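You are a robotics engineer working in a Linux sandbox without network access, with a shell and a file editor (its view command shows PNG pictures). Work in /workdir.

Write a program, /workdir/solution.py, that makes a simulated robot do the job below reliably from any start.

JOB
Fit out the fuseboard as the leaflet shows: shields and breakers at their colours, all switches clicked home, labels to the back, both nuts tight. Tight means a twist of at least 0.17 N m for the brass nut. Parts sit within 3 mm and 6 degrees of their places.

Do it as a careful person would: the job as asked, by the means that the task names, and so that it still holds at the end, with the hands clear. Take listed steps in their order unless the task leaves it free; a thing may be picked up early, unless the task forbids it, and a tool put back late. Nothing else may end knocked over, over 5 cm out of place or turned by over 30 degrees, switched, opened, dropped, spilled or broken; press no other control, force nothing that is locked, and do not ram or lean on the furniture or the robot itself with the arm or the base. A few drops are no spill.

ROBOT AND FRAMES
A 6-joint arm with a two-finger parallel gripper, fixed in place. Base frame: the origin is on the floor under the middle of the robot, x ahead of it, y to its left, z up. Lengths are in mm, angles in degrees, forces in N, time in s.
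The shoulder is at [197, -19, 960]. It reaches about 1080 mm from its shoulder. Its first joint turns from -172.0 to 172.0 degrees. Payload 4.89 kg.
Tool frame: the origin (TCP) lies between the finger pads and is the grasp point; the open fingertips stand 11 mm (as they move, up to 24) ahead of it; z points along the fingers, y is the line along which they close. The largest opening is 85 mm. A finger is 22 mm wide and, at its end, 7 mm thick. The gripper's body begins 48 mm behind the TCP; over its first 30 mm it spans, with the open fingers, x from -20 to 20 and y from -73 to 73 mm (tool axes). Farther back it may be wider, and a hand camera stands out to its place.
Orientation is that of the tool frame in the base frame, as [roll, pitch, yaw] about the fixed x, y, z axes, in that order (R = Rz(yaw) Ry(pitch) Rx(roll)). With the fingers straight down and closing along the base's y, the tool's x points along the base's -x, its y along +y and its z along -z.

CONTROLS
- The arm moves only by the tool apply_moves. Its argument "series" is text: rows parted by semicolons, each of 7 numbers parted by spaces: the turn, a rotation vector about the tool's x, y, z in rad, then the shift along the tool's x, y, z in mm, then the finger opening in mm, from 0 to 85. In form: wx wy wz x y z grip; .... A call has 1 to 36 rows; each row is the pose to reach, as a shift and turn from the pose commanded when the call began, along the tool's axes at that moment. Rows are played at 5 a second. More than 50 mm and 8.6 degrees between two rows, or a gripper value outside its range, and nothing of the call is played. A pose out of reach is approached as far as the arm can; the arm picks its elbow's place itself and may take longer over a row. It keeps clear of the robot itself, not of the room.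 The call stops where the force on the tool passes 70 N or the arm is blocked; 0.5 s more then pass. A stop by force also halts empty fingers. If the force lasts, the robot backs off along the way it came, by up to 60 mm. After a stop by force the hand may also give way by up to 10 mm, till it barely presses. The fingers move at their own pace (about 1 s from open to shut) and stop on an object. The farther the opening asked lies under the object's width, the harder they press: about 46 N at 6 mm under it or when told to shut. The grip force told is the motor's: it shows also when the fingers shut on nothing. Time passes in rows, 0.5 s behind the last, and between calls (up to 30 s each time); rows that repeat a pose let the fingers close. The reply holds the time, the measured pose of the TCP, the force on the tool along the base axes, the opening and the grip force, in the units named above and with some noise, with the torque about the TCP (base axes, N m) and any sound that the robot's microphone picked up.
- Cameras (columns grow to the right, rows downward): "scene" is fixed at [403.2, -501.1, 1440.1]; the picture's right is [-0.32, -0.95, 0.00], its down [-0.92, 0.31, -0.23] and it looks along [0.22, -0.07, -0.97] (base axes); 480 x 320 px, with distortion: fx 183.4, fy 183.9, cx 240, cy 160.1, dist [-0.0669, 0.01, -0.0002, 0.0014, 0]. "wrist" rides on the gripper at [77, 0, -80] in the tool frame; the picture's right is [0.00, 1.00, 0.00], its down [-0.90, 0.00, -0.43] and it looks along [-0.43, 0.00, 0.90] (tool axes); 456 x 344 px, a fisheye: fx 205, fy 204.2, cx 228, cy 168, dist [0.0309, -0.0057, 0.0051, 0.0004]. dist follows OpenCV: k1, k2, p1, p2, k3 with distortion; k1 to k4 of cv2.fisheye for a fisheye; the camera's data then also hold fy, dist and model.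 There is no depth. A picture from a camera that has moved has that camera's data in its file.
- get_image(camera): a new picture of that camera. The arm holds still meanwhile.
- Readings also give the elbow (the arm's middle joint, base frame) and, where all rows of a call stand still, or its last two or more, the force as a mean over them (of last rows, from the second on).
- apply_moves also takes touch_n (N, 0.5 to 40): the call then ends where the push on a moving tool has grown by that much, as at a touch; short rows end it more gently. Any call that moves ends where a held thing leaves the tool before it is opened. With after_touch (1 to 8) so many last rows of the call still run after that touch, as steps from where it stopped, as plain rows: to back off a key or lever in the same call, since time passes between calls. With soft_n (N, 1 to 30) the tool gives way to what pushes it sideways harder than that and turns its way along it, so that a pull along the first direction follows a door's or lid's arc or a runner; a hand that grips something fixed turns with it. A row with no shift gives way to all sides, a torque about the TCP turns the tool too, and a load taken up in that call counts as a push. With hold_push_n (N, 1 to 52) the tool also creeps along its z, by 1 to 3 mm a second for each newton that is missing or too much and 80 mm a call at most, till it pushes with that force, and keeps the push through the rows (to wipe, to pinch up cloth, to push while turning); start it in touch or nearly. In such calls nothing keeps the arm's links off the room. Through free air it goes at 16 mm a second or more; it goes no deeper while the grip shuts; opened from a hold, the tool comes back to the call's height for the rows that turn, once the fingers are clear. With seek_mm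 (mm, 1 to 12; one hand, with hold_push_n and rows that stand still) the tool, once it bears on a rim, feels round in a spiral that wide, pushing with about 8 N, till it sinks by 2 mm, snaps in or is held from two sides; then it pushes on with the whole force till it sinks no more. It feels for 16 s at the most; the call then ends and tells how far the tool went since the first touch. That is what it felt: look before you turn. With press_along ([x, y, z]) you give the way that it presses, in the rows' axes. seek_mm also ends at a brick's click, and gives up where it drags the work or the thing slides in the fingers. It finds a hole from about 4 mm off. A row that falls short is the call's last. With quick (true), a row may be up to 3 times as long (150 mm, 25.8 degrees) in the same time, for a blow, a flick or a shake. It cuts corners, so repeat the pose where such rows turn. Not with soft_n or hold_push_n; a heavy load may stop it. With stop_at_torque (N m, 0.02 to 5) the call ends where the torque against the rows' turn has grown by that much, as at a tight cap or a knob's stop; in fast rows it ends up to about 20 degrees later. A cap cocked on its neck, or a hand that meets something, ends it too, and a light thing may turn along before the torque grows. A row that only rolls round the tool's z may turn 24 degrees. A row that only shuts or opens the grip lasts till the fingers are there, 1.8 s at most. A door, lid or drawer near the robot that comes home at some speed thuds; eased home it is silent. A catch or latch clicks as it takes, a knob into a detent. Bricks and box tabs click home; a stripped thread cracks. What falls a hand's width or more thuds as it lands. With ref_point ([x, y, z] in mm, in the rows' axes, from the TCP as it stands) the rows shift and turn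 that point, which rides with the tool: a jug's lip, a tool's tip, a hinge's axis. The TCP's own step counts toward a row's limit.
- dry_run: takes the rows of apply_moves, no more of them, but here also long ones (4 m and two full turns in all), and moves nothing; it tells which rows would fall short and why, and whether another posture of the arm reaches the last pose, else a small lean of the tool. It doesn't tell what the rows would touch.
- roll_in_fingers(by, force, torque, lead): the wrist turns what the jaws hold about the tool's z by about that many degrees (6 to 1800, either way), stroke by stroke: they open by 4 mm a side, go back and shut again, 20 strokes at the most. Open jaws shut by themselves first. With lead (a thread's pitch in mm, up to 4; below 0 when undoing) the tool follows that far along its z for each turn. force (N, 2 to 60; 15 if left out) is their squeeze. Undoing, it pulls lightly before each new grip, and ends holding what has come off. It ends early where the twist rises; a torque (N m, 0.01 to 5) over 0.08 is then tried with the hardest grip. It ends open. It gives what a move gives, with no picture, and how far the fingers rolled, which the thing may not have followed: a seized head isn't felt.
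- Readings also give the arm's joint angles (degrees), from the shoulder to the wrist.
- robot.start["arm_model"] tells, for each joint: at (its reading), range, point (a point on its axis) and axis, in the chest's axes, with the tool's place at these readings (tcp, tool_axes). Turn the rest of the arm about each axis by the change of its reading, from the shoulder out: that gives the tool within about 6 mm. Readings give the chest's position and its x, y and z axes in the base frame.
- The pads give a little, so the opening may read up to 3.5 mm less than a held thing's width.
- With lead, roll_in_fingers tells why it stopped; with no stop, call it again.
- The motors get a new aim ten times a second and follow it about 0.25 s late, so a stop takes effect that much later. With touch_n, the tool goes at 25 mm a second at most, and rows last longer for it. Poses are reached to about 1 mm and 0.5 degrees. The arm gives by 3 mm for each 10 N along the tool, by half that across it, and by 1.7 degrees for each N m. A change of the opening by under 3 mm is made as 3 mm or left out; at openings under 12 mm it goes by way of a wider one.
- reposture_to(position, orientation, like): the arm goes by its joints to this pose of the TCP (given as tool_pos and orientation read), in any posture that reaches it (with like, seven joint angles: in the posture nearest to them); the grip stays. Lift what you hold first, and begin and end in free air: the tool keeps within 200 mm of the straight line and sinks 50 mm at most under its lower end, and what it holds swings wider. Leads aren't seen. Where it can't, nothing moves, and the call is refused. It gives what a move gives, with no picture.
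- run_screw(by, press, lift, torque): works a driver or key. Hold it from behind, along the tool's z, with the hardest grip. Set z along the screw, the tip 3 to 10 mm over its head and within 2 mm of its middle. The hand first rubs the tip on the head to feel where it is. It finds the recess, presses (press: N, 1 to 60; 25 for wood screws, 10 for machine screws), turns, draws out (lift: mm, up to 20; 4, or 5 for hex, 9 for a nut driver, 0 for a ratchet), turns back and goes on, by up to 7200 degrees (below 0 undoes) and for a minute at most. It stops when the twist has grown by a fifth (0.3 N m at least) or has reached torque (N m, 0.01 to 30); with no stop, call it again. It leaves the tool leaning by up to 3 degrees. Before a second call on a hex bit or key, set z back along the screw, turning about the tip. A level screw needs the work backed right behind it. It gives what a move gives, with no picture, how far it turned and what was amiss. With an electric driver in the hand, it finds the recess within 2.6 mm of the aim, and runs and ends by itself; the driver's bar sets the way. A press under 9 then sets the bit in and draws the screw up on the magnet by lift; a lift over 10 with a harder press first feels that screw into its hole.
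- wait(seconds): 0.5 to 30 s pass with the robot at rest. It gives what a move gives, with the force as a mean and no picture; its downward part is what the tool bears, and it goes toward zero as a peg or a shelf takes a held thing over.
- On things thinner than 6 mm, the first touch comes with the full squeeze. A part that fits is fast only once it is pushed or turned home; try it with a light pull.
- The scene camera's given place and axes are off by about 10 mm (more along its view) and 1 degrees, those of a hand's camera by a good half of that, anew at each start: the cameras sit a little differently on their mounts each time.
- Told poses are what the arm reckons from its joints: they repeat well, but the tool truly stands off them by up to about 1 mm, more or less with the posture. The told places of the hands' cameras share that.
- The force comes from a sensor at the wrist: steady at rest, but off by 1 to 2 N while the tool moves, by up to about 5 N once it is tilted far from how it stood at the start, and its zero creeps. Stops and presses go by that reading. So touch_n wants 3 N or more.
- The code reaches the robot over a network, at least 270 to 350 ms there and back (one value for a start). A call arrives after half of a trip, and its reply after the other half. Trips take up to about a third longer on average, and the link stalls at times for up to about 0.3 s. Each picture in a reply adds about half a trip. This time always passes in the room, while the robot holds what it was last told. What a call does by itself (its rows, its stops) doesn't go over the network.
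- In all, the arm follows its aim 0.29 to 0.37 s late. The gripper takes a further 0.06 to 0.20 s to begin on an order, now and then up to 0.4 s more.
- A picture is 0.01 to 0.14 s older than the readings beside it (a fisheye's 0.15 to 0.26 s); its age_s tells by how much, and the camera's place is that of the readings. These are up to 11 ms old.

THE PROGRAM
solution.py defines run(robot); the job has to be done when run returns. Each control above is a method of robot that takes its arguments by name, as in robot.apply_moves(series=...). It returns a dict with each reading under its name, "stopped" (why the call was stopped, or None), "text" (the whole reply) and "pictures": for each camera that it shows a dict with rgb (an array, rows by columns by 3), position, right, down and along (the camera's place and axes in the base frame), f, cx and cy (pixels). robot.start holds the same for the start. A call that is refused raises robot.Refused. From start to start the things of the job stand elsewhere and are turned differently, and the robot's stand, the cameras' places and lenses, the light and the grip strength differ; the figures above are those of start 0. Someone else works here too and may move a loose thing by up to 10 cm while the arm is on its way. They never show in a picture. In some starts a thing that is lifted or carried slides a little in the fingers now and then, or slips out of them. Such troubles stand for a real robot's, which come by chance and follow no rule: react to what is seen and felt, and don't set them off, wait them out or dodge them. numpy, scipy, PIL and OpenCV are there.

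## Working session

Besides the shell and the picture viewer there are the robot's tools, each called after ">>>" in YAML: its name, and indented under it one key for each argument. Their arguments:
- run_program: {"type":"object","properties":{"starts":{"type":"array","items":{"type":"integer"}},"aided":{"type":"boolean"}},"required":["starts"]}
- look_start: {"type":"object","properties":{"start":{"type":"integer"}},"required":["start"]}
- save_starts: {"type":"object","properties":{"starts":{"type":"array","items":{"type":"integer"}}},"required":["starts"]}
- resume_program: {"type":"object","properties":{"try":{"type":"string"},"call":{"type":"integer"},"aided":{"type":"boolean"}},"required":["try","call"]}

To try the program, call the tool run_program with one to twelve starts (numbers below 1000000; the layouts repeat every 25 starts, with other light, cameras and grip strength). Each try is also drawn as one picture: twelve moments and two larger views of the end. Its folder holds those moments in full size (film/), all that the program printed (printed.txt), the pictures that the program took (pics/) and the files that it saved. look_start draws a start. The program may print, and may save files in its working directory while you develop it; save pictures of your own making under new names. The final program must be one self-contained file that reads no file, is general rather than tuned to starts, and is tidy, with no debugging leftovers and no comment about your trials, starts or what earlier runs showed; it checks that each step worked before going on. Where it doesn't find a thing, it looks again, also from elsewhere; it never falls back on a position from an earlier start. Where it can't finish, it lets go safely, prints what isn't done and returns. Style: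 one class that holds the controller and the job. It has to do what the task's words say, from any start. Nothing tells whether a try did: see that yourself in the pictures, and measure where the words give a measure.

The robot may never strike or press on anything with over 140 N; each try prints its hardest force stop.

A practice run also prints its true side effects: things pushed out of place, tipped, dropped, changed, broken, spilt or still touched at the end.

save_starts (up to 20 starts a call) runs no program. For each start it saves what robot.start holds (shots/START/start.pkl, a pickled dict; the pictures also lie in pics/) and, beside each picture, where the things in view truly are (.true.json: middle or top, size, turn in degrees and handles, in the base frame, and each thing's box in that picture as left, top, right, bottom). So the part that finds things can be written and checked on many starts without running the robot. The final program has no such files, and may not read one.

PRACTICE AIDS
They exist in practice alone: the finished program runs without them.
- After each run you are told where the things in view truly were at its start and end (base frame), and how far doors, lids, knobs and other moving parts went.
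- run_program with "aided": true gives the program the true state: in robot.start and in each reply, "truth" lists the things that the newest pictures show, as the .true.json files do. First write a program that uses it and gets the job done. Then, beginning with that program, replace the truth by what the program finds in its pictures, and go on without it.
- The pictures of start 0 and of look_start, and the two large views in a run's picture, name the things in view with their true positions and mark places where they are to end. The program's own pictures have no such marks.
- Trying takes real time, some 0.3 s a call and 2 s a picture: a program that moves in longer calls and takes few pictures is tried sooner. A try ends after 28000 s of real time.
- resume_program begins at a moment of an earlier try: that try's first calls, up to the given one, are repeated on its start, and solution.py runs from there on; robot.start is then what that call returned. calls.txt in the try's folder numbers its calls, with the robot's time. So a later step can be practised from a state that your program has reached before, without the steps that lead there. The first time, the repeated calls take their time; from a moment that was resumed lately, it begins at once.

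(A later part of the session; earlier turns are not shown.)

```bash
cd /workdir/dev; cat p4_search.py
```

```text
# ------------------------------------------------------------------------------- finding the parts

MAT = np.array([(x, y, 0) for x in range(-360, 361, 20) for y in range(-225, 91, 20)])
SURE, LIKELY = 0.72, 0.6
ANY_HUE, GROUNDS = (-999, 999, 1), ('table', 'mat', 'stand')
# Each look of a material: what lies behind it, then hue, saturation and brightness against the mat
# as lowest value, highest value and the softness of those limits.
LOOKS = {
    'green': [('any', (100, 155, 10), (0.2, 2, 0.08), (0.3, 9, 0.1))],
    'red': [('any', (-15, 10.5, 4), (0.36, 2, 0.08), (0.55, 9, 0.1))],
    'yellow': [('any', (40.5, 66, 2.5), (0.3, 2, 0.04), (0.85, 9, 0.1)), ('mat', (38, 66, 3), (0.2, 2, 0.05), (0.8, 9, 0.1))],
    'blue': [('any', (200, 240, 8), (0.24, 2, 0.08), (0.4, 9, 0.1))],
    'orange': [('any', (11, 28, 2.5), (0.32, 2, 0.06), (1.08, 9, 0.12)), ('mat', (11, 31, 3), (0.45, 2, 0.2), (0.8, 9, 0.1))],
    'white': [('any', ANY_HUE, (-1, 0.14, 0.04), (1.15, 9, 0.15))],
    'dark': [('any', ANY_HUE, (-1, 0.14, 0.05), (-1, 0.72, 0.2)), ('any', (19, 330, 5), (-1, 2, 1), (-1, 0.6, 0.15)),
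             ('mat', ANY_HUE, (-1, 2, 1), (-1, 0.62, 0.2)), ('stand', ANY_HUE, (-1, 0.42, 0.1), (-1, 0.85, 0.15))],
    'brass': [('any', (37.5, 58, 2), (0.4, 2, 0.08), (0.5, 9, 0.1)), ('mat', (34, 58, 3), (0.2, 2, 0.08), (0.45, 9, 0.1))],
    'grey': [('any', ANY_HUE, (-1, 0.14, 0.05), (1.0, 9, 0.3)), ('table', ANY_HUE, (-1, 0.16, 0.05), (0.6, 9, 0.15)),
             ('stand', ANY_HUE, (-1, 0.14, 0.05), (0.7, 9, 0.15))],
    'brown': [('any', (14, 29.5, 2.5), (0.27, 2, 0.06), (0.2, 1.2, 0.1))],
}


FAR, DIRECTIONS = 60000, {}


def packed(values):
    """Values from -1 to 1 as bytes."""
    return np.rint(127 * (np.clip(values, -1, 1) + 1)).astype(np.uint8)


def unpacked(values):
    return np.float32(values) / 127 - 1


def depth_of(view, blocks):
    """The distance to the nearest block at each pixel."""
    depth = np.full(view.rays.shape[:2], FAR, np.uint16)
    corners = corners_of(blocks)
    outlines = project(view, np.concatenate([corners, (corners + corners[:, [1, 3, 0, 2, 5, 7, 4, 6]]) / 2], 1))
    for block, outline in zip(blocks, outlines):
        (left, top), (right, bottom) = np.maximum(outline.min(0) - 6, 0), np.maximum(outline.max(0) + 7, 0)
        patch = np.s_[int(top):int(bottom), int(left):int(right)]
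        rays = view.rays[patch].reshape(-1, 3) @ np.float32(view.camera[:3, :3].T)
        reach = reach_of(view.camera[:3, 3], rays, block[None]).reshape(depth[patch].shape)
        depth[patch] = np.minimum(depth[patch], reach + 0.5)
    return depth


def prepare(view, board, grey):
    """Work out what the fixed things hide in a view, and the mat's grey in it.
    The grey of an earlier view serves where this one shows too little of the mat."""
    pixels, lens = np.dstack(np.indices(view.rgb.shape[:2])[::-1]), (*view.focal, *view.centre, *view.lens)
    if lens not in DIRECTIONS:
        DIRECTIONS[lens] = directions_of(view, pixels).astype(np.float32)
    view.rays, view.maps = DIRECTIONS[lens], {}
    fixed = placed(board, np.vstack([BOARD.boxes, TRAY.boxes[1:]]))
    blind = ~in_picture(view, pixels) | (depth_of(view, view.hand + np.r_[0, 0, 0, 1, 1, 1, [0] * 9]) < FAR)
    view.depth = np.where(blind, np.uint16(0), depth_of(view, fixed))
    over_mat = depth_of(view, placed(board, box(373, (-236, 98), (-1, 0))[None])) < FAR
    view.behind = np.where(view.depth < FAR, GROUNDS.index('stand'), over_mat).astype(np.uint8)
    mat = colours_at(view, apply(board, MAT), fixed) + 5
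    if grey is not None:
        balanced = mat / grey
        mat = mat[np.ptp(balanced, axis=1) < 0.13 * balanced.max(1)]
    elif len(mat):
        mat = mat[mat[:, 2] / mat[:, 0] > np.percentile(mat[:, 2] / mat[:, 0], 55)]
    view.grey = np.median(mat[mat[:, 1] >= np.percentile(mat[:, 1], 40)], 0) if len(mat) > 12 else grey
    return view


def material_map(view, material):
    """How well each pixel suits a material, packed."""
    if material == 'label':
        return np.maximum.reduce([material_map(view, colour) for colour in COLOURS])
    if material not in view.maps:
        balanced = cv2.GaussianBlur((np.float32(view.rgb) + 5) / np.float32(view.grey), (0, 0), 0.6)
        hue, saturation, value = cv2.split(cv2.cvtColor(balanced, cv2.COLOR_RGB2HSV))
        features, best = (hue - np.float32(360) * (hue > 330), saturation, value), np.float32(-1)
        for behind, *limits in LOOKS[material]:
            fit = np.minimum.reduce([np.minimum(x - low, high - x) / soft for x, (low, high, soft) in zip(features, limits)])
            best = np.maximum(best, fit if behind == 'any' else np.where(view.behind == GROUNDS.index(behind), fit, -1))
        view.maps[material] = packed(best)
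    return view.maps[material]


def edge_maps(view):
    """For six directions, how much each pixel looks like an edge that runs that way, packed."""
    if 'edges' not in view.maps:
        tone = cv2.GaussianBlur(np.log(np.float32(view.rgb) + 30), (0, 0), 0.9)
        dx, dy = (cv2.Sobel(tone, -1, *order, scale=0.125) for order in ((1, 0), (0, 1)))
        xx, xy, yy = (cv2.transform(a * b, np.full((1, 3), 1 / 3)) for a, b in ((dx, dx), (dx, dy), (dy, dy)))
        across = [np.sqrt(abs(float(s * s) * xx - float(2 * s * c) * xy + float(c * c) * yy)) for c, s, _ in spokes(12)[:6]]
        ridges = (np.tanh(np.maximum(across[k] - across[k - 3] - 0.004, 0) / 0.035) for k in range(6))
        view.maps['edges'] = [packed(cv2.GaussianBlur(m, (0, 0), 1.0) - 0.7 * cv2.blur(m, (15, 15))) for m in ridges]
    return view.maps['edges']


def evidence_for(view, shape, others):
    """The edge maps and those of a shape's materials, one under the other, without what other things
    account for. Only the cover accounts for what is brown, and for nothing else."""
    used, layer = np.unique(shape.skin[:, 7].astype(int), return_inverse=True)
    depth, ceiling = view.depth, np.full(view.depth.shape, packed(1.0))
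    for covers in (False, True):
        theirs = depth_of(view, blocks_of([other for other in others if (other.shape is COVER) == covers]))
        taken = cv2.dilate((theirs < view.depth).astype(np.uint8), np.ones((3, 3), np.uint8)) > 0
        limit = np.maximum(packed(1.0) - material_map(view, 'brown'), packed(0.0)) if covers and taken.any() else packed(0.0)
        depth, ceiling = np.minimum(depth, theirs), np.where(taken, np.minimum(ceiling, limit), ceiling)
    maps = [np.minimum(material_map(view, MATERIALS[k]), packed(1.0) if shape is COVER else ceiling) for k in used]
    main = np.maximum(maps[list(used).index(MATERIALS.index(shape.material))], np.minimum(np.max(maps, 0), packed(0.4)))
    return Record(view=view, maps=np.vstack(edge_maps(view) + maps), depth=depth, layer=6 + layer, main=main,
                  others=blocks_of(others))


def sight(clue, seen, eyes, shape, places):
    """Pixels and distances of a shape's samples for a stack of poses, and how much each one counts."""
    points = apply(seen, places)
    distance = np.sqrt(np.einsum('ijk,ijk->ij', points, points))
    pixels = np.clip(pixels_of(clue.view, points), 0, np.float32(clue.depth.shape[::-1]) - 1)
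    weight = (cv2.remap(clue.depth, pixels, None, cv2.INTER_NEAREST) > distance - 3) * (200 / np.maximum(distance, 130)) ** 2
    body, outer = np.float32(shape.boxes[0]), ~inside(places, shape.boxes[0], 0.1)
    if outer.any() and shape is not COVER:
        slowness = 1 / (eyes[:, None] - places[outer] + 1e-6)
        middle, spread = (body[:3] - places[outer]) * slowness, body[3:] * abs(slowness)
        near = np.maximum.reduce(np.moveaxis(middle - spread, -1, 0).copy())
        weight[:, outer] *= (near < 0) | (near > np.minimum.reduce(np.moveaxis(middle + spread, -1, 0).copy()))
    return pixels, distance, weight


def tally(clues, poses, shape, every=1):
    """For each pose: how much of the area seen suits the shape's materials, that area, how much of
    the edge length seen lies on edges, and that length."""
    skin, edges = np.float32(shape.skin[::every]), np.float32(shape.edges[::every])
    sums = np.zeros((4, len(poses)))
    for clue in clues:
        seen, height = np.float32(inv(clue.view.camera) @ poses), len(clue.depth)
        eyes = -(seen[:, None, :3, 3] @ seen[:, :3, :3])[:, 0]
        pixels, distance, weight = sight(clue, seen, eyes, shape, skin[:, :3])
        area = weight * skin[:, 6] * np.maximum(eyes @ skin[:, 3:6].T - dot(skin[:, :3], skin[:, 3:6]), 0) / distance
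        pixels[..., 1] += height * clue.layer[::every]
        sums[:2] += dot(area, unpacked(sample(clue.maps, pixels))), area.sum(1)

        pixels, distance, weight = sight(clue, seen, eyes, shape, edges[:, :3])
        one, other = (eyes @ edges[:, k:k + 3].T - dot(edges[:, :3], edges[:, k:k + 3]) for k in (6, 9))
        dx, dy = np.moveaxis(pixels_of(clue.view, apply(seen, edges[:, :3] + edges[:, 3:6])) - pixels, -1, 0)
        shows = np.where(edges[:, 12] > 0, one * other < 0, np.maximum(one, other) > 0.1 * distance)
        length = weight * shows * edges[:, 13] * np.minimum(np.hypot(dx, dy) * distance / 200, 1)
        pixels[..., 1] += height * (np.rint(np.arctan2(dy, dx) * (6 / np.pi)) % 6)
        sums[2:] += dot(length, unpacked(sample(clue.maps, pixels))), length.sum(1)
    return every * sums


def climb(score, poses, steps, axes=range(6), arm=25.0):
    """Move each pose uphill on a score, in shrinking steps along and about its own axes."""
    probes, best = np.eye(6)[list(axes)] * np.r_[1, 1, 1, [57.3 / arm] * 3], score(poses)
    for step in steps:
        tried = poses[:, None] @ twist(step * np.vstack([probes, -probes]))
        values = score(tried.reshape(-1, 4, 4)).reshape(len(poses), -1)
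        plus, minus = np.split(values, 2, 1)
        bend = np.maximum(2 * best[:, None] - plus - minus, abs(plus - minus).max(1, keepdims=True) / 3 + 1e-6)
        joint = poses @ twist(step * np.clip((plus - minus) / (2 * bend), -1, 1) @ probes)
        tried = np.concatenate([poses[:, None], joint[:, None], tried], 1)
        values = np.c_[best, score(joint), values]
        poses, best = tried[np.arange(len(poses)), values.argmax(1)], values.max(1)
    return poses, best


def seeds_for(clues, points, count):
    """The points, well apart, at which most views show a shape's main material."""
    total, weight = np.full(len(points), -0.5), np.full(len(points), 0.5)
    for clue in clues:
        blurred = cv2.GaussianBlur(unpacked(clue.main), (0, 0), 3) - 0.5 * (cv2.blur(unpacked(clue.main), (71, 71)) + 1)
        distance = norm(points - clue.view.camera[:3, 3], axis=1)
        column, row = np.clip(project(clue.view, points).round().astype(int), 0, np.array(blurred.shape[::-1]) - 1).T
        seen = (clue.depth[row, column] > distance) * (250 / np.maximum(distance, 200)) ** 2
        total, weight = total + seen * blurred[row, column], weight + seen
    rating, seeds = total / weight, []
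    while len(seeds) < count and rating.max(initial=-1) > -0.1:
        seeds.append(points[rating.argmax()])
        rating[norm((points - seeds[-1]) * (1, 1, 0.6), axis=1) < 20] = -1
    return seeds


def nearest_views(views, point, count):
    """The views that show a point best."""
    showing = [view for view in views if in_picture(view, project(view, point), 12)
               and view.depth[tuple(project(view, point)[::-1].astype(int))] > 0]
    return sorted(showing, key=lambda view: norm(view.camera[:3, 3] - point))[:count]


def sunk(board, poses, shape):
    """How far poses put a shape's body into the table or the fixed things."""
    body = shape.boxes[0]
    points = apply(inv(board) @ poses, body[:3] + body[3:] * np.vstack([CORNERS, EYE, -EYE]) * (0.8 if shape is NUT else 1))
    depth = (FIXED[:, 3:] - abs(points[:, :, None] - FIXED[:, :3])).min(-1).max(-1)
    return np.maximum(np.maximum(depth, TABLE - points[..., 2]).max(1) - 2, 0)


def best_of(poses, values, count, mm):
    """The best poses that differ from each other by some distance or a like turn."""
    chosen, values = [], values.copy()
    while len(chosen) < count and np.isfinite(values.max()):
        chosen.append(poses[values.argmax()])
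        values[norm((poses - chosen[-1])[:, :3] * (20, 20, 20, 1), axis=(1, 2)) < mm] = -np.inf
    return np.array(chosen)


def merit_of(clues, board, shape, poses, every=1):
    """How well the pictures bear out each of some poses of a shape."""
    suited, area, edged, length = tally(clues, poses, shape, every)
    return suited + 14 * (edged - 0.28 * length) - (0.04 * area + 40) * sunk(board, poses, shape)


def judge(clues, board, shape, blocks, T, **freedom):
    """A thing at a pose that is refined on its edges, with its marks of quality."""
    T, share = fit_edges([clue.view for clue in clues], T, shape, blocks, (3, 2.5, 2, 1.5, 1.5), **freedom)
    suited, area, edged, length = tally(clues, T[None], shape)[:, 0]
    overlap = -room_of(placed(T[None], shape.boxes[:1]), clues[0].others, -5.0)[0] - 5
    quality = (suited / (area + 100) + 2 * edged / (length + 20) + share) / 3 - (sunk(board, T[None], shape)[0] + overlap) / 30
    return Record(shape=shape, pose=T, quality=quality, share=share, area=area,
                  merit=merit_of(clues, board, shape, T[None])[0])


def locate(clues, board, shape, blocks, starts, rough=True):
    """The best fit of a shape that can be reached from some starting poses."""
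    score, sparse = (partial(merit_of, clues, board, shape, every=every) for every in (1, 1 if shape is NUT else 3))
    arm = min(norm(shape.boxes[0, 3:]), 90)
    values = np.concatenate([sparse(starts[k:k + 1000]) for k in range(0, len(starts), 1000)])
    for keep, steps in ((30, (7, 5)), (12, (4, 4, 3)), (6, (2.5, 2)))[0 if rough else 1:]:
        starts, values = climb(sparse, best_of(starts, values, keep, 2 * steps[0]), steps, arm=arm)
    starts = best_of(starts, values, 3, 5)
    if shape.kind in ('breaker', 'main', 'nut'):
        middle = shift(*shape.boxes[0, :3])
        starts = np.vstack([starts, starts[0] @ middle @ twist(180 * np.eye(6)[3:]) @ inv(middle)])
    options = [judge(clues, board, shape, blocks, T) for T in best_of(*climb(score, starts, (2, 1.5, 1), arm=arm), 3, 4)]
    return max(options, key=lambda option: option.merit)


def rank_of(option):
    """What fits of one thing in unlike stances are compared by. A nut looks much the same from all sides,
    so its edges count for more; a lying one, whose curved top has few, is given the benefit of the doubt."""
    if option.shape is NUT:
        return option.quality + option.share + 0.08 * (abs(option.pose[2, 2]) < 0.5)
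    return option.merit


def locate_near(clues, board, shape, blocks, point):
    """The best fit of a shape in any of its stances with its body's middle near a point."""
    headings = turn('z', np.arange(0, shape.turns, 20)[:, None])
    offsets, options = np.vstack([np.zeros(3), 0.4 * norm(shape.boxes[0, 3:]) * spokes(6)]), []
    for stances in (STANDING, ON_SIDE) if shape is NUT else (shape.stances,):
        rotations = np.vstack([headings @ stance for stance in stances])
        starts = pose(rotations[:, None], point + offsets) @ shift(*-shape.boxes[0, :3])
        options.append(locate(clues, board, shape, blocks, starts.reshape(-1, 4, 4)))
    return max(options, key=rank_of)


def follow(views, board, shape, others, T):
    """A thing found again at or near a pose. The cover may also hang on one stud or both."""
    clues = [evidence_for(view, shape, others) for view in views]
    solid = np.vstack([placed(board, FIXED), blocks_of(others)])
    steps = np.vstack([np.zeros(6), 9 * np.eye(6), -9 * np.eye(6)])
    if shape is COVER:
        steps = np.vstack([steps, [(0, 0, z, 0, tilt, 0) for z, tilt in ((12, 4.5), (12, -4.5), (24, 0), (30, 0))]])
    kept, local = judge(clues, board, shape, solid, T), locate(clues, board, shape, solid, T @ twist(steps), rough=False)
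    best = kept if kept.merit + 0.03 * abs(kept.merit) > local.merit else local
    if len(views) > 1 and shape is not COVER and best.quality < (0.86 if shape is NUT else SURE):
        other = locate_near(clues, board, shape, solid, apply(T, shape.boxes[0, :3]))
        if rank_of(other) > rank_of(best) + 0.03 * abs(rank_of(best)):
            return other
    return best


def follow_in_hand(view, board, shape, others, T):
    """A held thing found again. One view tells little of its distance, so that is kept unless the
    thing has clearly slid, which it does mostly downwards and only in the plane of the pads."""
    clues, solid, hold = [evidence_for(view, shape, others)], blocks_of(others), inv(T) @ view.tool
    x, _, z = apply(inv(view.tool), T[:3, 3]) - CAMERA_MOUNT[:3, 3]
    sight_line = pose(hold[:3, :3] @ turn('y', np.degrees(np.arctan2(x, z))))
    spread = (0.02, 0.3, 0.02, 0.3, 0.1, 0.2) if shape is COVER else (0.5, 0.3, 0.04, 0.05, 0.15, 0.1)
    kept = judge(clues, board, shape, solid, T, spread=spread, frame=sight_line)

    def score(poses):
        aside = norm((poses[:, :2, 3] - T[:2, 3]), axis=1)
        return merit_of(clues, board, shape, poses) - 0.02 * kept.area * aside

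    slides = twist([(x, 0, z, 0, tilt, 0) for x in (-5, 0, 5) for z in (0, 4, 8, 13) for tilt in (-16, -8, 0, 8, 16)])
    tools, values = climb(lambda tools: score(tools @ inv(hold)), view.tool @ slides, (3, 2, 1), (0, 2, 4))
    upright = pose(T[:3, :3].T @ turn('z', heading_of(view.tool[:3, 1]) - 90), hold[:3, 3])
    options = [judge(clues, board, shape, solid, start, spread=(0.1, 0.3, 3, 0.1, 1, 0.1), frame=upright)
               for start in [T] + list(best_of(tools, values, 3, 3) @ inv(hold))]
    slid = max(options, key=lambda option: option.quality)
    return slid if slid.quality > kept.quality + (0.13 if apart(T, kept.pose)[0] < 1.5 else -0.03) else kept


def settle(views, T, shape, blocks):
    """A pose refined in some views, and set level if that suits them about as well."""
    T, share = fit_edges(views, T, shape, blocks, (2, 1.5, 1.5), (2, 2, 2, 1, 1, 1))
    k = abs(T[2, :3]).argmax()
    tipped = np.cross(np.sign(T[2, k]) * T[:3, k], UP)
    if norm(tipped) > 0.14 or shape is NUT and k != 2:
        return T
    flat = pose(Rotation.from_rotvec(np.arcsin(norm(tipped)) * tipped / (norm(tipped) + 1e-9)).as_matrix() @ T[:3, :3], T[:3, 3])
    flat, flat_share = fit_edges(views, flat, shape, blocks, (2, 1.5, 1.5), (2, 2, 2, 1e-3, 1e-3, 1), pose(flat[:3, :3].T))
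    return flat if flat_share > share - 0.04 else T


def label_of(views, breaker, others):
    """How well a breaker's label and toggle suit each colour, summed over the area seen."""
    skin = BREAKER.skin[BREAKER.skin[:, 7] == MATERIALS.index('label')]
    points, normals = apply(breaker.pose, skin[:, :3]), skin[:, 3:6] @ breaker.pose[:3, :3].T
    total = np.zeros(len(COLOURS))
    for view in views:
        towards, pixels = view.camera[:3, 3] - points, project(view, points)
        distance = norm(towards, axis=1)
        shown = in_picture(view, pixels) & unhidden(view, points, blocks_of(others + [breaker]))
        weight = shown * np.maximum(dot(towards, normals) / distance - 0.2, 0) * (200 / distance) ** 2
        total += [weight @ (unpacked(sample(material_map(view, colour), pixels[None])[0]) + 1) for colour in COLOURS]
    return total


def search(views, board, shape, others, points, likely, count):
    """Up to so many things of a shape, best first: at one of some likely poses or with their bodies
    near some of the points."""
    found, tries, likely = [], 4 * count + 6, list(likely)
    while tries > 0 and sum(thing.quality > SURE for thing in found) < count:
        known, clues = others + found, {}
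        clues.update((id(view), evidence_for(view, shape, known)) for view in views)
        solid = np.vstack([placed(board, FIXED), blocks_of(known)])
        seeds = [] if likely else seeds_for(clues.values(), points, tries)
        tries, thing = tries if likely else len(seeds), None
        while (likely or seeds) and not (thing and thing.quality > LIKELY):
            if likely:
                starts = likely.pop(0)
                seed, fit = starts[:, :3, 3].mean(0), partial(locate, starts=starts)
            else:
                seed, tries = seeds.pop(0), tries - 1
                points, fit = points[norm((points - seed) * (1, 1, 0.6), axis=1) > 16], partial(locate_near, point=seed)
            near = [clues[id(view)] for view in nearest_views(views, seed, 5)]
            thing = fit(near, board, shape, solid) if len(near) > 1 else None
        if thing and thing.quality > LIKELY:
            found.append(thing)
    return sorted(found, key=lambda thing: -thing.quality)[:count]
```

```bash
cd /workdir/dev; cat p1_geometry.py p2_shapes.py
```

```text
"""Fit out the fuseboard: shields, breakers, main switch, cover frame and two brass nuts.

The hand camera is calibrated on the board, and every part is found by fitting its shape to several
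pictures. A planner picks grasps that are clear of the surroundings, and stands a toppled part up
or lays it down anew where it cannot go to its place in one go. Each step is checked by eye or feel.

Lengths are in mm. Poses are 4 x 4 matrices in the robot's base frame. The board frame has its
origin on the mat under the middle of the row of pockets, x to the right and y to the back.
"""
import itertools
from functools import partial
from types import SimpleNamespace as Record

import cv2
import numpy as np
from numpy.linalg import inv, norm
from scipy.ndimage import gaussian_filter1d
from scipy.optimize import least_squares, linear_sum_assignment
from scipy.spatial.transform import Rotation

# ------------------------------------------------------------------------------------------ poses

EYE = np.eye(3)
UP = EYE[2]
FINGERS_DOWN = np.diag([1.0, -1.0, -1.0])


def pose(rotation=EYE, position=(0, 0, 0)):
    """The pose, or the stack of poses, with this rotation and position."""
    rotation, position = np.asarray(rotation, float), np.asarray(position, float)
    out = np.zeros(np.broadcast_shapes(rotation.shape[:-2], position.shape[:-1]) + (4, 4))
    out[..., :3, :3], out[..., :3, 3], out[..., 3, 3] = rotation, position, 1
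    return out


def shift(x, y, z):
    return pose(EYE, (x, y, z))


def turn(axis, degrees):
    return Rotation.from_euler(axis, degrees, degrees=True).as_matrix()


def twist(step):
    """The pose for a shift (first three numbers) and a rotation vector in degrees (last three)."""
    step = np.asarray(step, float)
    return pose(Rotation.from_rotvec(step[..., 3:], degrees=True).as_matrix(), step[..., :3])


def untwist(T):
    return np.concatenate([T[..., :3, 3], Rotation.from_matrix(T[..., :3, :3]).as_rotvec(degrees=True)], -1)


def apply(T, points):
    """Points moved by a pose; a stack of poses gives a stack of point sets."""
    points = np.asarray(points, T.dtype)
    if T.ndim == 2:
        return points @ T[:3, :3].T + T[:3, 3]
    return points @ np.swapaxes(T[..., :3, :3], -1, -2) + T[..., None, :3, 3]


def moved(T, by):
    """The pose shifted along the base axes."""
    return pose(EYE, by) @ T


def apart(A, B):
    """Distance and angle between two poses."""
    step = untwist(inv(A) @ B)
    return norm(step[..., :3], axis=-1), norm(step[..., 3:], axis=-1)


def line(A, B, mm=40.0, degrees=7.5):
    """Poses from A (left out) straight to B, in steps no longer than given."""
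    step = untwist(inv(A) @ B)
    count = int(np.ceil(max(1, norm(step[:3]) / mm, norm(step[3:]) / degrees)))
    return list(A @ twist(np.arange(1, count + 1)[:, None] / count * step))


def lean(direction):
    """Angle of a unit vector from the vertical."""
    return np.degrees(np.arccos(np.clip(direction[..., 2], -1, 1)))


def heading_of(direction):
    return np.degrees(np.arctan2(direction[..., 1], direction[..., 0]))


def level(T):
    """The pose stood upright, with the heading of its x axis kept."""
    return pose(turn('z', heading_of(T[:3, 0])), T[:3, 3])


def dot(a, b):
    return (a * b).sum(-1)


# -------------------------------------------------------------------------------------------- arm

ARM_ROOT = np.array([60.0, 0.0, 960.0])
UPPER_ARM, FOREARM, WRIST_ASIDE, WRIST_AHEAD, HAND_LENGTH = 425.0, 392.0, 134.0, 100.0, 242.0
JOINT_LOW = np.array([-165, -60, 14, -30, 32, -168])
JOINT_HIGH = np.array([60, 100, 155, 222, 136, 168])


def arm_axes(first):
    """The directions ahead of and to the left of the arm for angles (rad) of its first joint."""
    c, s = np.cos(first), np.sin(first)
    return np.stack([c, s, 0 * c], -1), np.stack([-s, c, 0 * c], -1)


def joints_for(T):
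    """The six joint angles, elbow up, for tool poses; NaN where one is out of reach."""
    x, z = T[..., :3, 0], T[..., :3, 2]
    wrist = T[..., :3, 3] - HAND_LENGTH * z - ARM_ROOT
    with np.errstate(invalid='ignore', divide='ignore'):
        q1 = np.arctan2(wrist[..., 1], wrist[..., 0]) - np.arcsin(WRIST_ASIDE / norm(wrist[..., :2], axis=-1))
        ahead, left = arm_axes(q1)
        link = np.cross(z, left)
        link /= norm(link, axis=-1, keepdims=True)
        end = wrist - WRIST_AHEAD * link
        r, h = dot(end, ahead), end[..., 2]
        q3 = np.arccos((r * r + h * h - UPPER_ARM ** 2 - FOREARM ** 2) / (2 * UPPER_ARM * FOREARM))
        q2 = np.arctan2(r, h) - np.arctan2(FOREARM * np.sin(q3), UPPER_ARM + FOREARM * np.cos(q3))
        q4 = q2 + q3 + np.arctan2(link[..., 2], dot(link, ahead))
        q5 = np.arccos(dot(z, left))
        q6 = np.arctan2(dot(np.cross(x, link), z), -dot(link, x))
    return np.degrees(np.stack([q1, q2, q3, q4, q5, q6], -1))


def arm_chain(joints):
    """The tool pose for joint angles, and points along the forearm and the wrist."""
    q1, q2, q3, q4, q5, q6 = np.moveaxis(np.radians(joints)[..., None], -2, 0)
    ahead, left = arm_axes(q1[..., 0])
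    elbow = ARM_ROOT + UPPER_ARM * (np.sin(q2) * ahead + np.cos(q2) * UP)
    end = elbow + FOREARM * (np.sin(q2 + q3) * ahead + np.cos(q2 + q3) * UP)
    link = np.cos(q4 - q2 - q3) * ahead + np.sin(q4 - q2 - q3) * UP
    wrist = end + WRIST_ASIDE * left + WRIST_AHEAD * link
    z = np.cos(q5) * left + np.sin(q5) * np.cross(left, link)
    x = -np.cos(q6) * link - np.sin(q6) * np.cross(z, link)
    points = [(elbow + end) / 2, end - 15 * left, end + 60 * left, end + WRIST_ASIDE * left - 20 * link,
              end + WRIST_ASIDE * left + 40 * link, wrist - 20 * z, wrist + 30 * z]
    return pose(np.stack([x, np.cross(z, x), z], -1), wrist + HAND_LENGTH * z), np.stack(points, -2)


def swing_limit(joints):
    """The lowest angle of the first joint at which the arm is clear of its own stand."""
    return -108 - 0.5 * np.maximum(joints[..., 1] - 32, 0)


def allowed(joints):
    """Whether the arm is inside its limits."""
    with np.errstate(invalid='ignore'):
        return (joints[..., 0] > swing_limit(joints)) & ((joints > JOINT_LOW) & (joints < JOINT_HIGH)).all(-1)


def joint_line(a, b):
    """Tool poses, each within a row's limits of the one before, as the joints go from a to b."""
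    path = arm_chain(a + np.linspace(0, 1, 21)[:, None] * (b - a))[0]
    mm, degrees = apart(path[:-1], path[1:])
    count = int(np.ceil(20 * max(mm.max() / 42, degrees.max() / 7.8, 0.01)))
    return arm_chain(a + np.arange(1, count + 1)[:, None] / count * (b - a))[0]


def fingertip(gap):
    """How far the fingertips stand ahead of the TCP at this opening."""
    return np.sqrt(57.5 ** 2 - (gap / 2 - 5.5) ** 2) - 33


CAMERA_MOUNT = pose(turn('y', -25.53) @ turn('z', 90), (76.3, -1.0, -80.2))


def camera_at(position, heading, tilt=0.0):
    """The tool pose that puts the camera at a place. It stands off the tool towards the heading;
    tilt raises its view on the fingers' side."""
    rotation = turn('z', heading) @ FINGERS_DOWN @ turn('y', -tilt)
    return pose(rotation, np.asarray(position) - rotation @ CAMERA_MOUNT[:3, 3])


# ----------------------------------------------------------------------------------------- shapes

COLOURS = ('green', 'red', 'yellow', 'blue', 'orange', 'white')
MATERIALS = COLOURS + ('dark', 'brass', 'grey', 'brown', 'label')
POCKETS = -98.0 + 30 * np.arange(6)
MAIN_POCKET, STUD, SWATCH_ROW = 93.0, 148.0, -56.3
BOARD_TOP, POCKET_FLOOR, BOSS_TOP, STUD_TOP, TABLE = 40.0, 35.0, 49.3, 72.7, -12.0
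RACKS, RACK_TOP = ((286.0, -143.5), (286.0, -23.5)), 26.0
HOLDER, HOLDER_TOP = (-325.0, 31.0), 18.0
CORNERS = np.array(list(itertools.product((-1, 1), repeat=3)))


def box(x, y, z):
    """Centre and half size of a box given by its ranges; one number is a range about zero."""
    low, high = np.array([(-r, r) if np.isscalar(r) else r for r in (x, y, z)], float).T
    return np.r_[(low + high) / 2, (high - low) / 2]


def around(middle, half):
    return middle - half, middle + half


def edge(a, b, facing, also_facing, spacing, rounded=False):
    """Samples of an edge: place, direction, the normals on its two sides, whether it only shows
    as the outline of a round surface, and the length that a sample stands for."""
    count = int(np.ceil(norm(b - a) / spacing))
    places = a + (0.05 + 0.9 * (np.arange(count)[:, None] + 0.5) / count) * (b - a)
    return np.c_[places, np.tile(np.r_[(b - a) / norm(b - a), facing, also_facing, rounded, norm(b - a) / count], (count, 1))]


def box_edges(solid, spacing, footed=True):
    found = []
    for k, s, t in itertools.product(range(3), (-1, 1), (-1, 1)):
        one, other, along = s * EYE[k - 1], t * EYE[k - 2], solid[3:] * EYE[k]
        if footed or one[2] + other[2] >= 0 and min(one[2], other[2]) >= 0:
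            middle = solid[:3] + solid[3:] * (one + other)
            found.append(edge(middle - along, middle + along, one, other, spacing))
    return np.vstack(found)


def frame_edges(x, y, z, spacing):
    """The four sides of a level rectangle that faces up."""
    flat = box(x, y, (z, z))
    corners = flat[:3] + flat[3:] * np.array([(-1, -1, 0), (1, -1, 0), (1, 1, 0), (-1, 1, 0)])
    return np.vstack([edge(corners[k - 1], corners[k], UP, UP, spacing) for k in range(4)])


def spokes(count, offset=0.0):
    angle = (np.arange(count) + offset) * 2 * np.pi / count
    return np.c_[np.cos(angle), np.sin(angle), 0 * angle]


def ring_edges(centre, radius, count, facing=UP, walled=True):
    out, face = spokes(count), np.tile(facing, (count, 1))
    return np.c_[centre + radius * out, np.cross(UP, out), face, out if walled else face,
                 np.tile((0, 2 * np.pi * radius / count), (count, 1))]


def tube_edges(x, radius, low, high, spacing):
    return np.vstack([edge(radius * out + (x, 0, low), radius * out + (x, 0, high), before, after, spacing, True)
                      for out, before, after in zip(spokes(36), spokes(36, -0.5), spokes(36, 0.5))])


def inside(points, solid, margin=0.0):
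    return (abs(points - solid[:3]) <= solid[3:] + margin).all(-1)


def box_skin(solid, material, spacing):
    """Samples of a box's faces: place, normal, area and material."""
    found = []
    for k, side in itertools.product(range(3), (-1, 1)):
        counts = np.where(np.arange(3) == k, 1, np.ceil(2 * solid[3:] / spacing)).astype(int)
        grid = (np.indices(counts).reshape(3, -1).T + 0.5) / counts * 2 - 1 + side * EYE[k]
        area = 4 * solid[3:].prod() / solid[3 + k] / len(grid)
        rest = np.r_[side * EYE[k], area, MATERIALS.index(material)]
        found.append(np.c_[solid[:3] + grid * solid[3:], np.tile(rest, (len(grid), 1))])
    return np.vstack(found)


def shape_of(kind, pieces, marks=(), paints=(), **more):
    """A shape made of boxes, each given with its material and the spacing of its samples."""
    boxes = np.array([solid for solid, _, _ in pieces])
    skin = np.vstack([box_skin(*piece) for piece in pieces])
    edges = np.vstack([box_edges(solid, min(spacing, 8)) for solid, _, spacing in pieces] + list(marks))
    for solid in boxes:
        skin = skin[~inside(skin[:, :3] + 0.1 * skin[:, 3:6], solid)]
        edges = edges[~inside(edges[:, :3] + 0.1 * (edges[:, 6:9] + edges[:, 9:12]), solid, 0.01)]
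    for region, material in paints:
        skin[inside(skin[:, :3], region), 7] = MATERIALS.index(material)
    return Record(kind=kind, boxes=boxes, skin=skin, edges=edges, material=pieces[0][1], **more)


STANDING = [EYE]
ON_SIDE = [turn('y', 90), turn('y', -90)]
ON_END = [turn('x', 90), turn('x', -90)]


def shield_shape(index):
    slots = [frame_edges(5.5 - index / 2, around(y, 1.7), 7, 6) for y in (-16, 16)]
    return shape_of('shield', [(box(13, 29, 7), COLOURS[index], 6)], slots, turns=180,
                    stances=STANDING + ON_SIDE[:1] + [turn('y', 45), turn('y', -45)])


def switch_shape(kind, body, material, toggle, blades, label_from, colour, weight):
    """A breaker or the main switch: a body with a toggle and a label on top and two blades below."""
    width, top = body[3], body[2] + body[5]
    pieces = [(body, material, 7), (toggle, colour, 5)]
    pieces += [(box(blades[0], around(y, 1.4), (blades[1], body[2] - body[5])), 'brass', 5) for y in (-16, 16)]
    label = edge(np.array([-width, label_from, top]), np.array([width, label_from, top]), UP, UP, 6)
    shape = shape_of(kind, pieces, [label], [(box(width, (label_from, 26), around(top, 0.1)), colour)],
                     stances=STANDING + ON_SIDE + ON_END, turns=360)
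    shape.skin[shape.skin[:, 7] != MATERIALS.index(material), 6] *= weight
    return shape


def nut_shape():
    def band(radius, z, count, area, facing=None, material='brass'):
        normals = spokes(count) if facing is None else np.tile(facing, (count, 1))
        return np.c_[radius * spokes(count) + z * UP, normals, np.tile((area, MATERIALS.index(material)), (count, 1))]

    skin = [band(12.3, z, 16, 26) for z in (-3.5, 2, 7.5)] + [band(8, -8.5, 10, 22), band(1.5, -10.5, 3, 30, -UP, 'dark')]
    skin += [band(radius, 10.5, count, 19, UP) for radius, count in ((2.5, 3), (6.5, 8), (10.3, 14))]
    skin += [band(6, -10.5, 8, 20, -UP), band(10.3, -6.2, 14, 19, -UP)]
    edges = [ring_edges(10.3 * UP, 12.3, 20), ring_edges(-6.2 * UP, 12.3, 20, -UP), tube_edges(0, 12.3, -5, 9, 4),
             ring_edges(-10.5 * UP, 8, 14, -UP), tube_edges(0, 8, -10, -7, 4)]
    return Record(kind='nut', boxes=np.array([box(12.3, 12.3, (-6.2, 10.5)), box(8, 8, (-10.5, -6.2))]),
                  skin=np.vstack(skin), edges=np.vstack(edges), material='brass', turns=180)


def cover_shape():
    bars = [box(165, (28.7, 49), 6), box(165, (-49, -28.7), 6), box((115, 165), 28.7, 6), box((-165, -115), 28.7, 6)]
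    shape = shape_of('cover', [(bar, 'brown', 14) for bar in bars], stances=STANDING, turns=180)
    holes = [ring_edges((x, 0, 6), 4, 8, walled=False) for x in (-STUD, STUD)]
    window = box_edges(box(115, 28.7, 6), 9)
    window[:, [6, 7, 9, 10]] *= -1
    shape.edges = np.vstack([box_edges(box(165, 49, 6), 10), window[window[:, 5] == 0]] + holes)
    return shape


def board_shape():
    body = box(165.2, (-73.6, 50.4), (0, BOARD_TOP))
    edges = [frame_edges(165.2, (-73.6, 50.4), BOARD_TOP, 10),
             frame_edges(around(MAIN_POCKET, 19.6), 26.3, BOARD_TOP, 9)]
    for index, x in enumerate(POCKETS):
        edges += [frame_edges(around(x, 13.5), 29.4, BOARD_TOP, 10),
                  frame_edges(around(x, 12.6), around(SWATCH_ROW, 5.6), BOARD_TOP, 6.5)]
        edges += [frame_edges(around(x, 5.5 - index / 2), around(y, 1.6), POCKET_FLOOR, 6) for y in (-16, 16)]
    edges += [frame_edges(around(MAIN_POCKET, 7.5), around(y, 1.6), POCKET_FLOOR, 6) for y in (-16, 16)]
    boxes = [box(165.2, (-73.6, 50.4), (0, POCKET_FLOOR)), box(165.2, (-73.6, -29.6), (0, BOARD_TOP)),
             box(165.2, (29.6, 50.4), (0, BOARD_TOP))]
    for x in (-STUD, STUD):
        edges += [ring_edges((x, 0, BOSS_TOP), 11, 12), tube_edges(x, 3, BOSS_TOP + 2, STUD_TOP - 2, 4)]
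        boxes += [box(around(x, 3), 3, (BOSS_TOP, STUD_TOP)), box(around(x, 11), 11, (BOARD_TOP, BOSS_TOP)),
                  box(around(0.94 * x, 26), 30, (0, BOARD_TOP))]
    return Record(kind='board', boxes=np.array(boxes), edges=np.vstack(edges), body=body)


def tray_shape():
    """The mat that everything stands on, with the two racks and the main switch's holder."""
    stands = [box(around(x, 78.2), around(y, 30), (0, RACK_TOP)) for x, y in RACKS]
    stands.append(box(around(HOLDER[0], 27.2), around(HOLDER[1], 32.5), (0, HOLDER_TOP)))
    edges = [box_edges(stand, 9, footed=False) for stand in stands] + [frame_edges(374.8, (-237.6, 100), 0, 12)]
    edges += [frame_edges(around(x + dx, 7.4), around(y, 20.8), RACK_TOP, 9) for x, y in RACKS for dx in (-60, 0, 60)]
    stops = [box(around(x, 18), around(y, 18), (0, 14)) for x in (-162, 162) for y in (-70, 47)]
    return Record(kind='tray', boxes=np.array([box(380, (-243, 105), (TABLE, 0))] + stands + stops),
                  edges=np.vstack(edges))


SHIELDS = [shield_shape(index) for index in range(6)]
BREAKER = switch_shape('breaker', box(12, 26, (-9.8, 25.5)), 'dark', box(7, (-17.3, -9.3), (25.5, 33.5)),
                       (4, -33.3), 1.7, 'label', 2.0)
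MAIN = switch_shape('main', box(18.7, 26, (-22, 28)), 'grey', box(14, (-16.3, -9.2), (28, 36)), (7, -36), 2.2,
                    'red', 3.0)
NUT, COVER, BOARD, TRAY = nut_shape(), cover_shape(), board_shape(), tray_shape()
FIXED = np.vstack([BOARD.boxes, TRAY.boxes])


def finger_boxes(gap, widest=None):
    """Boxes round the two fingers in the tool frame, for one opening or for a range of them."""
    widest = widest or gap
    near, far, tip, base = gap / 2, widest / 2, fingertip(gap), fingertip(widest)
    one = np.array([box(11, (near, far + 7.5), (base - 38, tip)), box(8, (near, far + 13.5), (base - 38, tip - 7)),
                    box(14, (near, far + 32), (base - 57, tip - 38)), box(20, (near, far + 42), (-60, tip - 54))])
    return np.vstack([one, one * (1, -1, 1, 1, 1, 1)])


PALM = np.array([box(20, 73, (-78, -48)), box(38, 70, (-100, -78)), box(40, 42, (-160, -100)),
                 box(48, 48, (-300, -160))])
CAMERA_CASE = np.array([box((58, 100), 24, (-120, -70)), box((35, 85), 18, (-135, -95))])


def placed(T, boxes):
    """Boxes at a pose, each as a row of its centre, half size and three axes."""
    centres = apply(T, boxes[..., :3])
    axes = np.broadcast_to(np.swapaxes(T[..., None, :3, :3], -1, -2), centres.shape + (3,))
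    return np.concatenate([centres, np.broadcast_to(boxes[..., 3:], centres.shape),
                           axes.reshape(centres.shape[:-1] + (9,))], -1)


def blocks_of(things):
    return np.vstack([np.zeros((0, 15))] + [placed(thing.pose, thing.shape.boxes) for thing in things])


def corners_of(blocks):
    axes = blocks[..., 6:].reshape(blocks.shape[:-1] + (3, 3))
    return blocks[..., None, :3] + (CORNERS * blocks[..., None, 3:6]) @ axes
```

```bash
cd /workdir/dev; cat p3_vision.py; cat dv.py ed.py; ls /workdir /workdir/runs | head -80
```

```text
# --------------------------------------------------------------------------------------- pictures

def view_of(picture, correction, gap):
    """A picture of the hand camera, with the camera's told pose corrected by its calibration."""
    axes = Rotation.from_matrix(np.array([picture['right'], picture['down'], picture['along']]).T).as_matrix()
    told = pose(axes, picture['position'])
    tool = told @ inv(CAMERA_MOUNT)
    return Record(rgb=np.array(picture['rgb'], np.uint8), told=told, camera=told @ correction, tool=tool,
                  hand=placed(tool, np.vstack([finger_boxes(gap), PALM[:2]])), lens=np.r_[picture['dist'][::-1], 1],
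                  focal=np.array([picture['f'], picture['fy']]), centre=np.array([picture['cx'], picture['cy']]))


def pixels_of(view, seen):
    """The pixels of points given in the camera's frame."""
    off_axis = np.hypot(seen[..., 0], seen[..., 1]) + 1e-6
    angle = np.arctan2(off_axis, seen[..., 2])
    scale = angle * np.polyval(view.lens.astype(seen.dtype), angle * angle) / off_axis
    return seen[..., :2] * scale[..., None] * view.focal.astype(seen.dtype) + view.centre.astype(seen.dtype)


def project(view, points):
    return pixels_of(view, apply(inv(view.camera), points))


def in_picture(view, pixels, border=3):
    height, width = view.rgb.shape[:2]
    offset = pixels - view.centre
    return (dot(offset, offset) < (width / 2 - 5 - border) ** 2) & (abs(pixels[..., 1] - height / 2) < height / 2 - border)


def directions_of(view, pixels):
    """Unit directions in the camera's frame through pixels."""
    plane = (pixels - view.centre) / view.focal
    radius, angles = norm(plane, axis=-1, keepdims=True) + 1e-9, np.linspace(0, 1.5, 200)
    angle = np.interp(radius, angles * np.polyval(view.lens, angles ** 2), angles)
    return np.concatenate([plane / radius * np.sin(angle), np.cos(angle)], -1)


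def sample(image, pixels):
    """An image's values at a table of pixels."""
    values = cv2.remap(image, pixels.astype(np.float32), None, cv2.INTER_LINEAR, borderMode=cv2.BORDER_REPLICATE)
    return values.astype(np.float32)


def reach_of(origin, rays, blocks, grown=0.0):
    """How far rays from one point go until they enter each block; infinite where they miss it."""
    axes = blocks[:, 6:].reshape(-1, 3, 3)
    middle, half = axes @ (blocks[:, :3] - origin)[..., None], np.maximum(blocks[:, 3:6, None] + grown, 0.3)
    slowness = 1 / ((axes @ rays.T).astype(np.float32) + 1e-9)
    middle, spread = middle.astype(np.float32) * slowness, half.astype(np.float32) * abs(slowness)
    near, far = (middle - spread).max(1), (middle + spread).min(1)
    return np.where((far > near) & (near > 0), near, np.inf)


def unhidden(view, points, blocks):
    """Which points neither the hand nor any of the blocks hides from the camera."""
    eye = view.camera[:3, 3]
    distance = norm(points - eye, axis=1)
    rays = (points - eye) / distance[:, None]
    free = reach_of(eye, rays, view.hand, 1.0).min(0)
    return np.minimum(free, reach_of(eye, rays, blocks, -0.7).min(0, initial=np.inf)) > distance - 1


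def colours_at(view, points, blocks=np.zeros((0, 15))):
    """The colours of those points that the view shows."""
    pixels = project(view, points)
    return sample(view.rgb, pixels[None])[0][in_picture(view, pixels) & unhidden(view, points, blocks)]


# ------------------------------------------------------------------------------- fitting by edges

def match_edges(view, T, shape, blocks, span):
    """The visible edge samples of a shape, each with the nearest strong edge of the picture across it."""
    edges, eye = shape.edges, apply(inv(T), view.camera[:3, 3])
    towards = eye - edges[:, :3]
    towards /= norm(towards, axis=1, keepdims=True)
    one, other = dot(towards, edges[:, 6:9]), dot(towards, edges[:, 9:12])
    edges = edges[np.where(edges[:, 12] > 0, one * other < 0, np.maximum(one, other) > 0.15)]
    points = apply(T, edges[:, :3])
    pixels = project(view, points)
    along = project(view, apply(T, edges[:, :3] + edges[:, 3:6])) - pixels
    length = norm(along, axis=1)
    solid = blocks if shape is NUT else np.vstack([blocks, placed(T, shape.boxes)])
    keep = in_picture(view, pixels) & (length > 0.3) & unhidden(view, points, solid)
    if not keep.any():
        return None
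    pixels, along = pixels[keep], along[keep] / length[keep, None]
    across, steps = along[:, ::-1] * (1, -1), np.arange(-span - 1.5, span + 1.6, 0.5)
    lines = pixels[:, None] + steps[:, None] * across[:, None]
    profile = sum(sample(view.rgb, lines + side * along[:, None]) for side in (-1, 0, 1)) / 3
    slope = 2 * norm(gaussian_filter1d(profile, 1.2, axis=1, order=1, mode='nearest'), axis=2)
    before, here, after = slope[:, :-2], slope[:, 1:-1], slope[:, 2:]
    peaks = np.where((here > before) & (here >= after), here, 0)
    best = np.arange(len(pixels)), (np.sqrt(peaks) * np.exp(-(steps[1:-1] / span) ** 2)).argmax(1)
    bend = np.minimum(before[best] - 2 * here[best] + after[best], -1e-6)
    offset = steps[1:-1][best[1]] + np.clip((before[best] - after[best]) / bend, -1, 1) / 4
    return Record(view=view, points=edges[keep, :3], pixels=pixels + offset[:, None] * across, across=across,
                  offset=offset, weight=np.clip(10 * peaks[best] / (profile.mean((1, 2)) + 30) - 0.15, 0, 1))


def misfit(match, seen):
    """How far a match's samples lie off their edges, for one or several poses in the camera's frame."""
    return dot(pixels_of(match.view, apply(seen, match.points)) - match.pixels, match.across)


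def robust_step(residuals, weights, drift, spread, span):
    """A Gauss-Newton step from residuals at a point (first row) and at small steps off it."""
    slopes, step = (residuals[1:] - residuals[0]) / NUDGE, np.zeros(len(drift))
    for _ in range(5):
        trust = slopes * weights / (1 + ((residuals[0] + step @ slopes) / (0.25 * span)) ** 2)
        step = -np.linalg.solve(trust @ slopes.T + np.diag(1 / spread ** 2), trust @ residuals[0] + drift / spread ** 2)
    return step


NUDGE = 0.01
NUDGES = twist(np.vstack([np.zeros(6), NUDGE * np.eye(6)]))


def fit_edges(views, T, shape, blocks, spans, spread=(5,) * 6, frame=np.eye(4)):
    """A pose refined on the edges in some views, and the share of its edges that the views bear out.
    The spread tells how far it is expected to move along and about the axes of a frame on the shape."""
    first, share, nudges = T @ frame, 0.0, frame @ NUDGES @ inv(frame)
    for span in spans:
        matches = [m for m in (match_edges(view, T, shape, blocks, span) for view in views) if m]
        if not matches:
            break
        residuals = np.hstack([misfit(m, inv(m.view.camera) @ T @ nudges) for m in matches])
        weights = np.hstack([m.weight for m in matches])
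        share = np.mean(np.sqrt(weights) * np.exp(-residuals[0] ** 2 / 2))
        step = robust_step(residuals, weights, untwist(inv(first) @ T @ frame), np.array(spread, float), span)
        T = T @ frame @ twist(step) @ inv(frame)
    return T, share


def calibrate(views, board, correction, spans):
    """The board's pose and the camera's correction that together fit views from several sides."""
    still = np.repeat(NUDGES[:1], 6, 0)
    board_nudges, camera_nudges = np.vstack([NUDGES, still]), np.vstack([NUDGES[:1], still, NUDGES[1:]])
    spread = np.array([5, 5, 5, 0.002, 0.002, 2, 5, 5, 5, 1, 1, 1])
    for span in spans:
        matches = [m for m in (match_edges(view, board, BOARD, blocks_of([]), span) for view in views) if m]
        residuals = np.hstack([misfit(m, inv(m.view.camera @ camera_nudges) @ board @ board_nudges) for m in matches])
        step = robust_step(residuals, np.hstack([m.weight for m in matches]), np.zeros(12), spread, span)
        board, correction = board @ twist(step[:6]), correction @ twist(step[6:])
        for view in views:
            view.camera = view.told @ correction
    return board, correction, np.mean(abs(residuals[0]) < 1)


# ------------------------------------------------------------------------------- finding the board

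SWATCHES = np.c_[POCKETS, np.full(6, SWATCH_ROW), np.full(6, BOARD_TOP)]
PLAIN_TOP = np.array([(x, y, BOARD_TOP) for x in range(-150, 151, 20) for y in (-40, 40)])
BESIDE_BOARD = np.array([(x, y, 0) for x in range(-180, 181, 20) for y in (-105, -160)]
                        + [(x, y, 0) for x in (-200, 200) for y in range(-80, 81, 20)])


def blobs_of(strength, levels):
    """The weighted middles of the patches where a map passes one of some levels."""
    found, (rows, columns) = [], np.indices(strength.shape)
    for cut in levels:
        count, labels = cv2.connectedComponents((strength > cut).astype(np.uint8))
        x, y, mass = (np.bincount(labels.ravel(), (v * (strength - cut)).ravel(), count) for v in (columns, rows, 1))
        middles = [np.array([x[k], y[k]]) / mass[k] for k in range(1, count) if mass[k] > 0.15]
        found += [middle for middle in middles if all(norm(middle - other) > 2 for other in found)]
    return found


def spot_board(view):
    """The board's pose from its row of swatches in one view, checked on its edges; or None."""
    r, g, b = np.moveaxis(view.rgb / (view.rgb.max(-1, keepdims=True) + 30.0), -1, 0)
    greens, blues = blobs_of(g - np.maximum(r, b), (0.12, 0.04)), blobs_of(b - (r + g) / 2, (0.22, 0.1))
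    best = (0.5, None)
    for pair in itertools.product(greens, blues):
        rays = directions_of(view, np.array(pair)) @ view.camera[:3, :3].T
        green, blue = rays / -rays[:, 2:]
        drop = (POCKETS[3] - POCKETS[0]) / (norm(blue - green) + 1e-6)
        if rays[:, 2].max() > -0.3 or not 100 < drop < 600:
            continue
        board = pose(turn('z', heading_of(blue - green)), view.camera[:3, 3] + drop * green) @ shift(*-SWATCHES[0])
        _, red, yellow, _, orange, _ = sample(view.rgb, project(view, apply(board, SWATCHES))[None])[0]
        if red[0] < 1.25 * red[1] or yellow[1] < 1.15 * yellow[2] or orange[0] < 1.15 * orange[2]:
            continue
        top, mat = (colours_at(view, apply(board, points)).mean(1) for points in (PLAIN_TOP, BESIDE_BOARD))
        if min(len(top), len(mat)) > 8 and np.percentile(top, 20) > 1.1 * np.percentile(mat, 65):
            board, share = fit_edges([view], board, BOARD, blocks_of([]), (4, 3, 2, 2), (8, 8, 8, 0.5, 0.5, 2))
            best = max(best, (share, board), key=lambda option: option[0])
    return best[1]


def rough_calibration(sightings):
    """The board's pose and the camera's correction that agree best with its poses in single views."""
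    marks = np.array([(x, y, BOARD_TOP) for x in (-100, 100) for y in (-56, 30)])

    def unpack(x):
        return level(sightings[0][1]) @ twist(np.r_[x[:3], 0, 0, x[3]]), twist(x[4:])

    def residuals(x):
        board, correction = unpack(x)
        errors = [pixels_of(view, apply(inv(view.told @ correction) @ board, marks)) - project(view, apply(seen, marks))
                  for view, seen in sightings]
        return np.r_[np.ravel(errors), x[4:7] / 12, x[7:]]

    return unpack(least_squares(residuals, np.zeros(10), loss='soft_l1').x)
from prog import *
import prog,pickle,time
from show import sheet
CAL=pickle.load(open('/workdir/data/cal.pkl','rb'))
def load(s):
    d=pickle.load(open('/workdir/data/s%d.pkl'%s,'rb')); B,c=CAL[s]
    V={n:view_of(p,c,85) for n,p in d['views'] if p}
    return B,V,d['truth']
def shape_for(kind,mat): return {'breaker':BREAKER,'main':MAIN,'nut':NUT,'cover':COVER}.get(kind) or SHIELDS[COLOURS.index(mat)]
def overlay(v,things,k=1.5,crop=(0,240,40,416),col=(255,0,255)):
    im=cv2.resize(np.ascontiguousarray(v.rgb[...,::-1]).astype(np.uint8),None,fx=k,fy=k,interpolation=cv2.INTER_CUBIC)
    for t in things:
        m=match_edges(v,t.pose,t.shape,blocks_of([]),2)
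        if m:
            for p in project(v,apply(t.pose,m.points)): cv2.circle(im,tuple(((p+.5)*k-.5).round().astype(int)),1 if k>1.9 else 0,col,-1)
    return np.ascontiguousarray(im[int(crop[0]*k):int(crop[1]*k),int(crop[2]*k):int(crop[3]*k)][::-1,::-1])
def lv(run,n,prep=True):
    d=Record(**pickle.load(open('/workdir/runs/%s/v%03d.pkl'%(run,n),'rb'))); d.n=n
    d.parts=[Record(shape=shape_for(k,m),pose=T) for k,m,T in d.things]
    if prep and d.board is not None: prepare(d,d.board,d.grey)
    return d
def held(v): return min(v.parts,key=lambda p:norm(p.pose[:3,3]-v.tool[:3,3]))
def zoom(v,things,centre,r=60,k=4,cols=((255,0,255),(0,255,255),(0,0,255)),txt=None):
    c=project(v,centre).round().astype(int)
    im=cv2.getRectSubPix(np.ascontiguousarray(v.rgb[...,::-1]).astype(np.uint8),(2*r+1,2*r+1),(float(c[0]),float(c[1])))
    im=cv2.resize(im,None,fx=k,fy=k,interpolation=cv2.INTER_CUBIC)
    for t,col in zip(things,list(cols)*9):
        m=match_edges(v,t.pose,t.shape,blocks_of([]),2)
        if m:
            for p in project(v,apply(t.pose,m.points)): cv2.circle(im,tuple(((p-c+r+.5)*k-.5).round().astype(int)),1,col,-1)
    im=np.ascontiguousarray(im[::-1,::-1]); cv2.putText(im,txt or str(v.n),(5,20),0,.6,(0,255,0),2); return im
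def sub(f,a,b):
    s=open(f).read(); assert s.count(a)==1,(f,a,s.count(a)); open(f,'w').write(s.replace(a,b))
def between(f,a,b,new):
    s=open(f).read(); i=s.index(a); j=s.index(b,i+1) if b else len(s); open(f,'w').write(s[:i]+new+s[j:])
/workdir:
data
dev
dev_bak1
pics
runs
shots
solution.py
start0

/workdir/runs:
003_start8
004_start0
005_start0
006_start0
007_start0
008_start0
009_start0
010_start0
011_start0
011_start1
011_start10
011_start11
011_start2
011_start3
011_start4
011_start5
011_start6
011_start7
011_start8
011_start9
012_start12
012_start13
012_start14
012_start15
012_start16
012_start17
012_start18
012_start19
012_start20
012_start21
012_start22
012_start23
013_start24
013_start3
014_start0
015_start1
015_start10
015_start14
015_start17
015_start18
015_start2
015_start22
015_start23
015_start3
015_start6
015_start7
015_start8
016_start1
017_start1
017_start10
017_start14
017_start17
017_start18
017_start2
017_start22
017_start23
017_start3
017_start6
017_start7
017_start8
018_start25
018_start26
019_start26
020_start11
020_start12
020_start14
020_start18
020_start23
```

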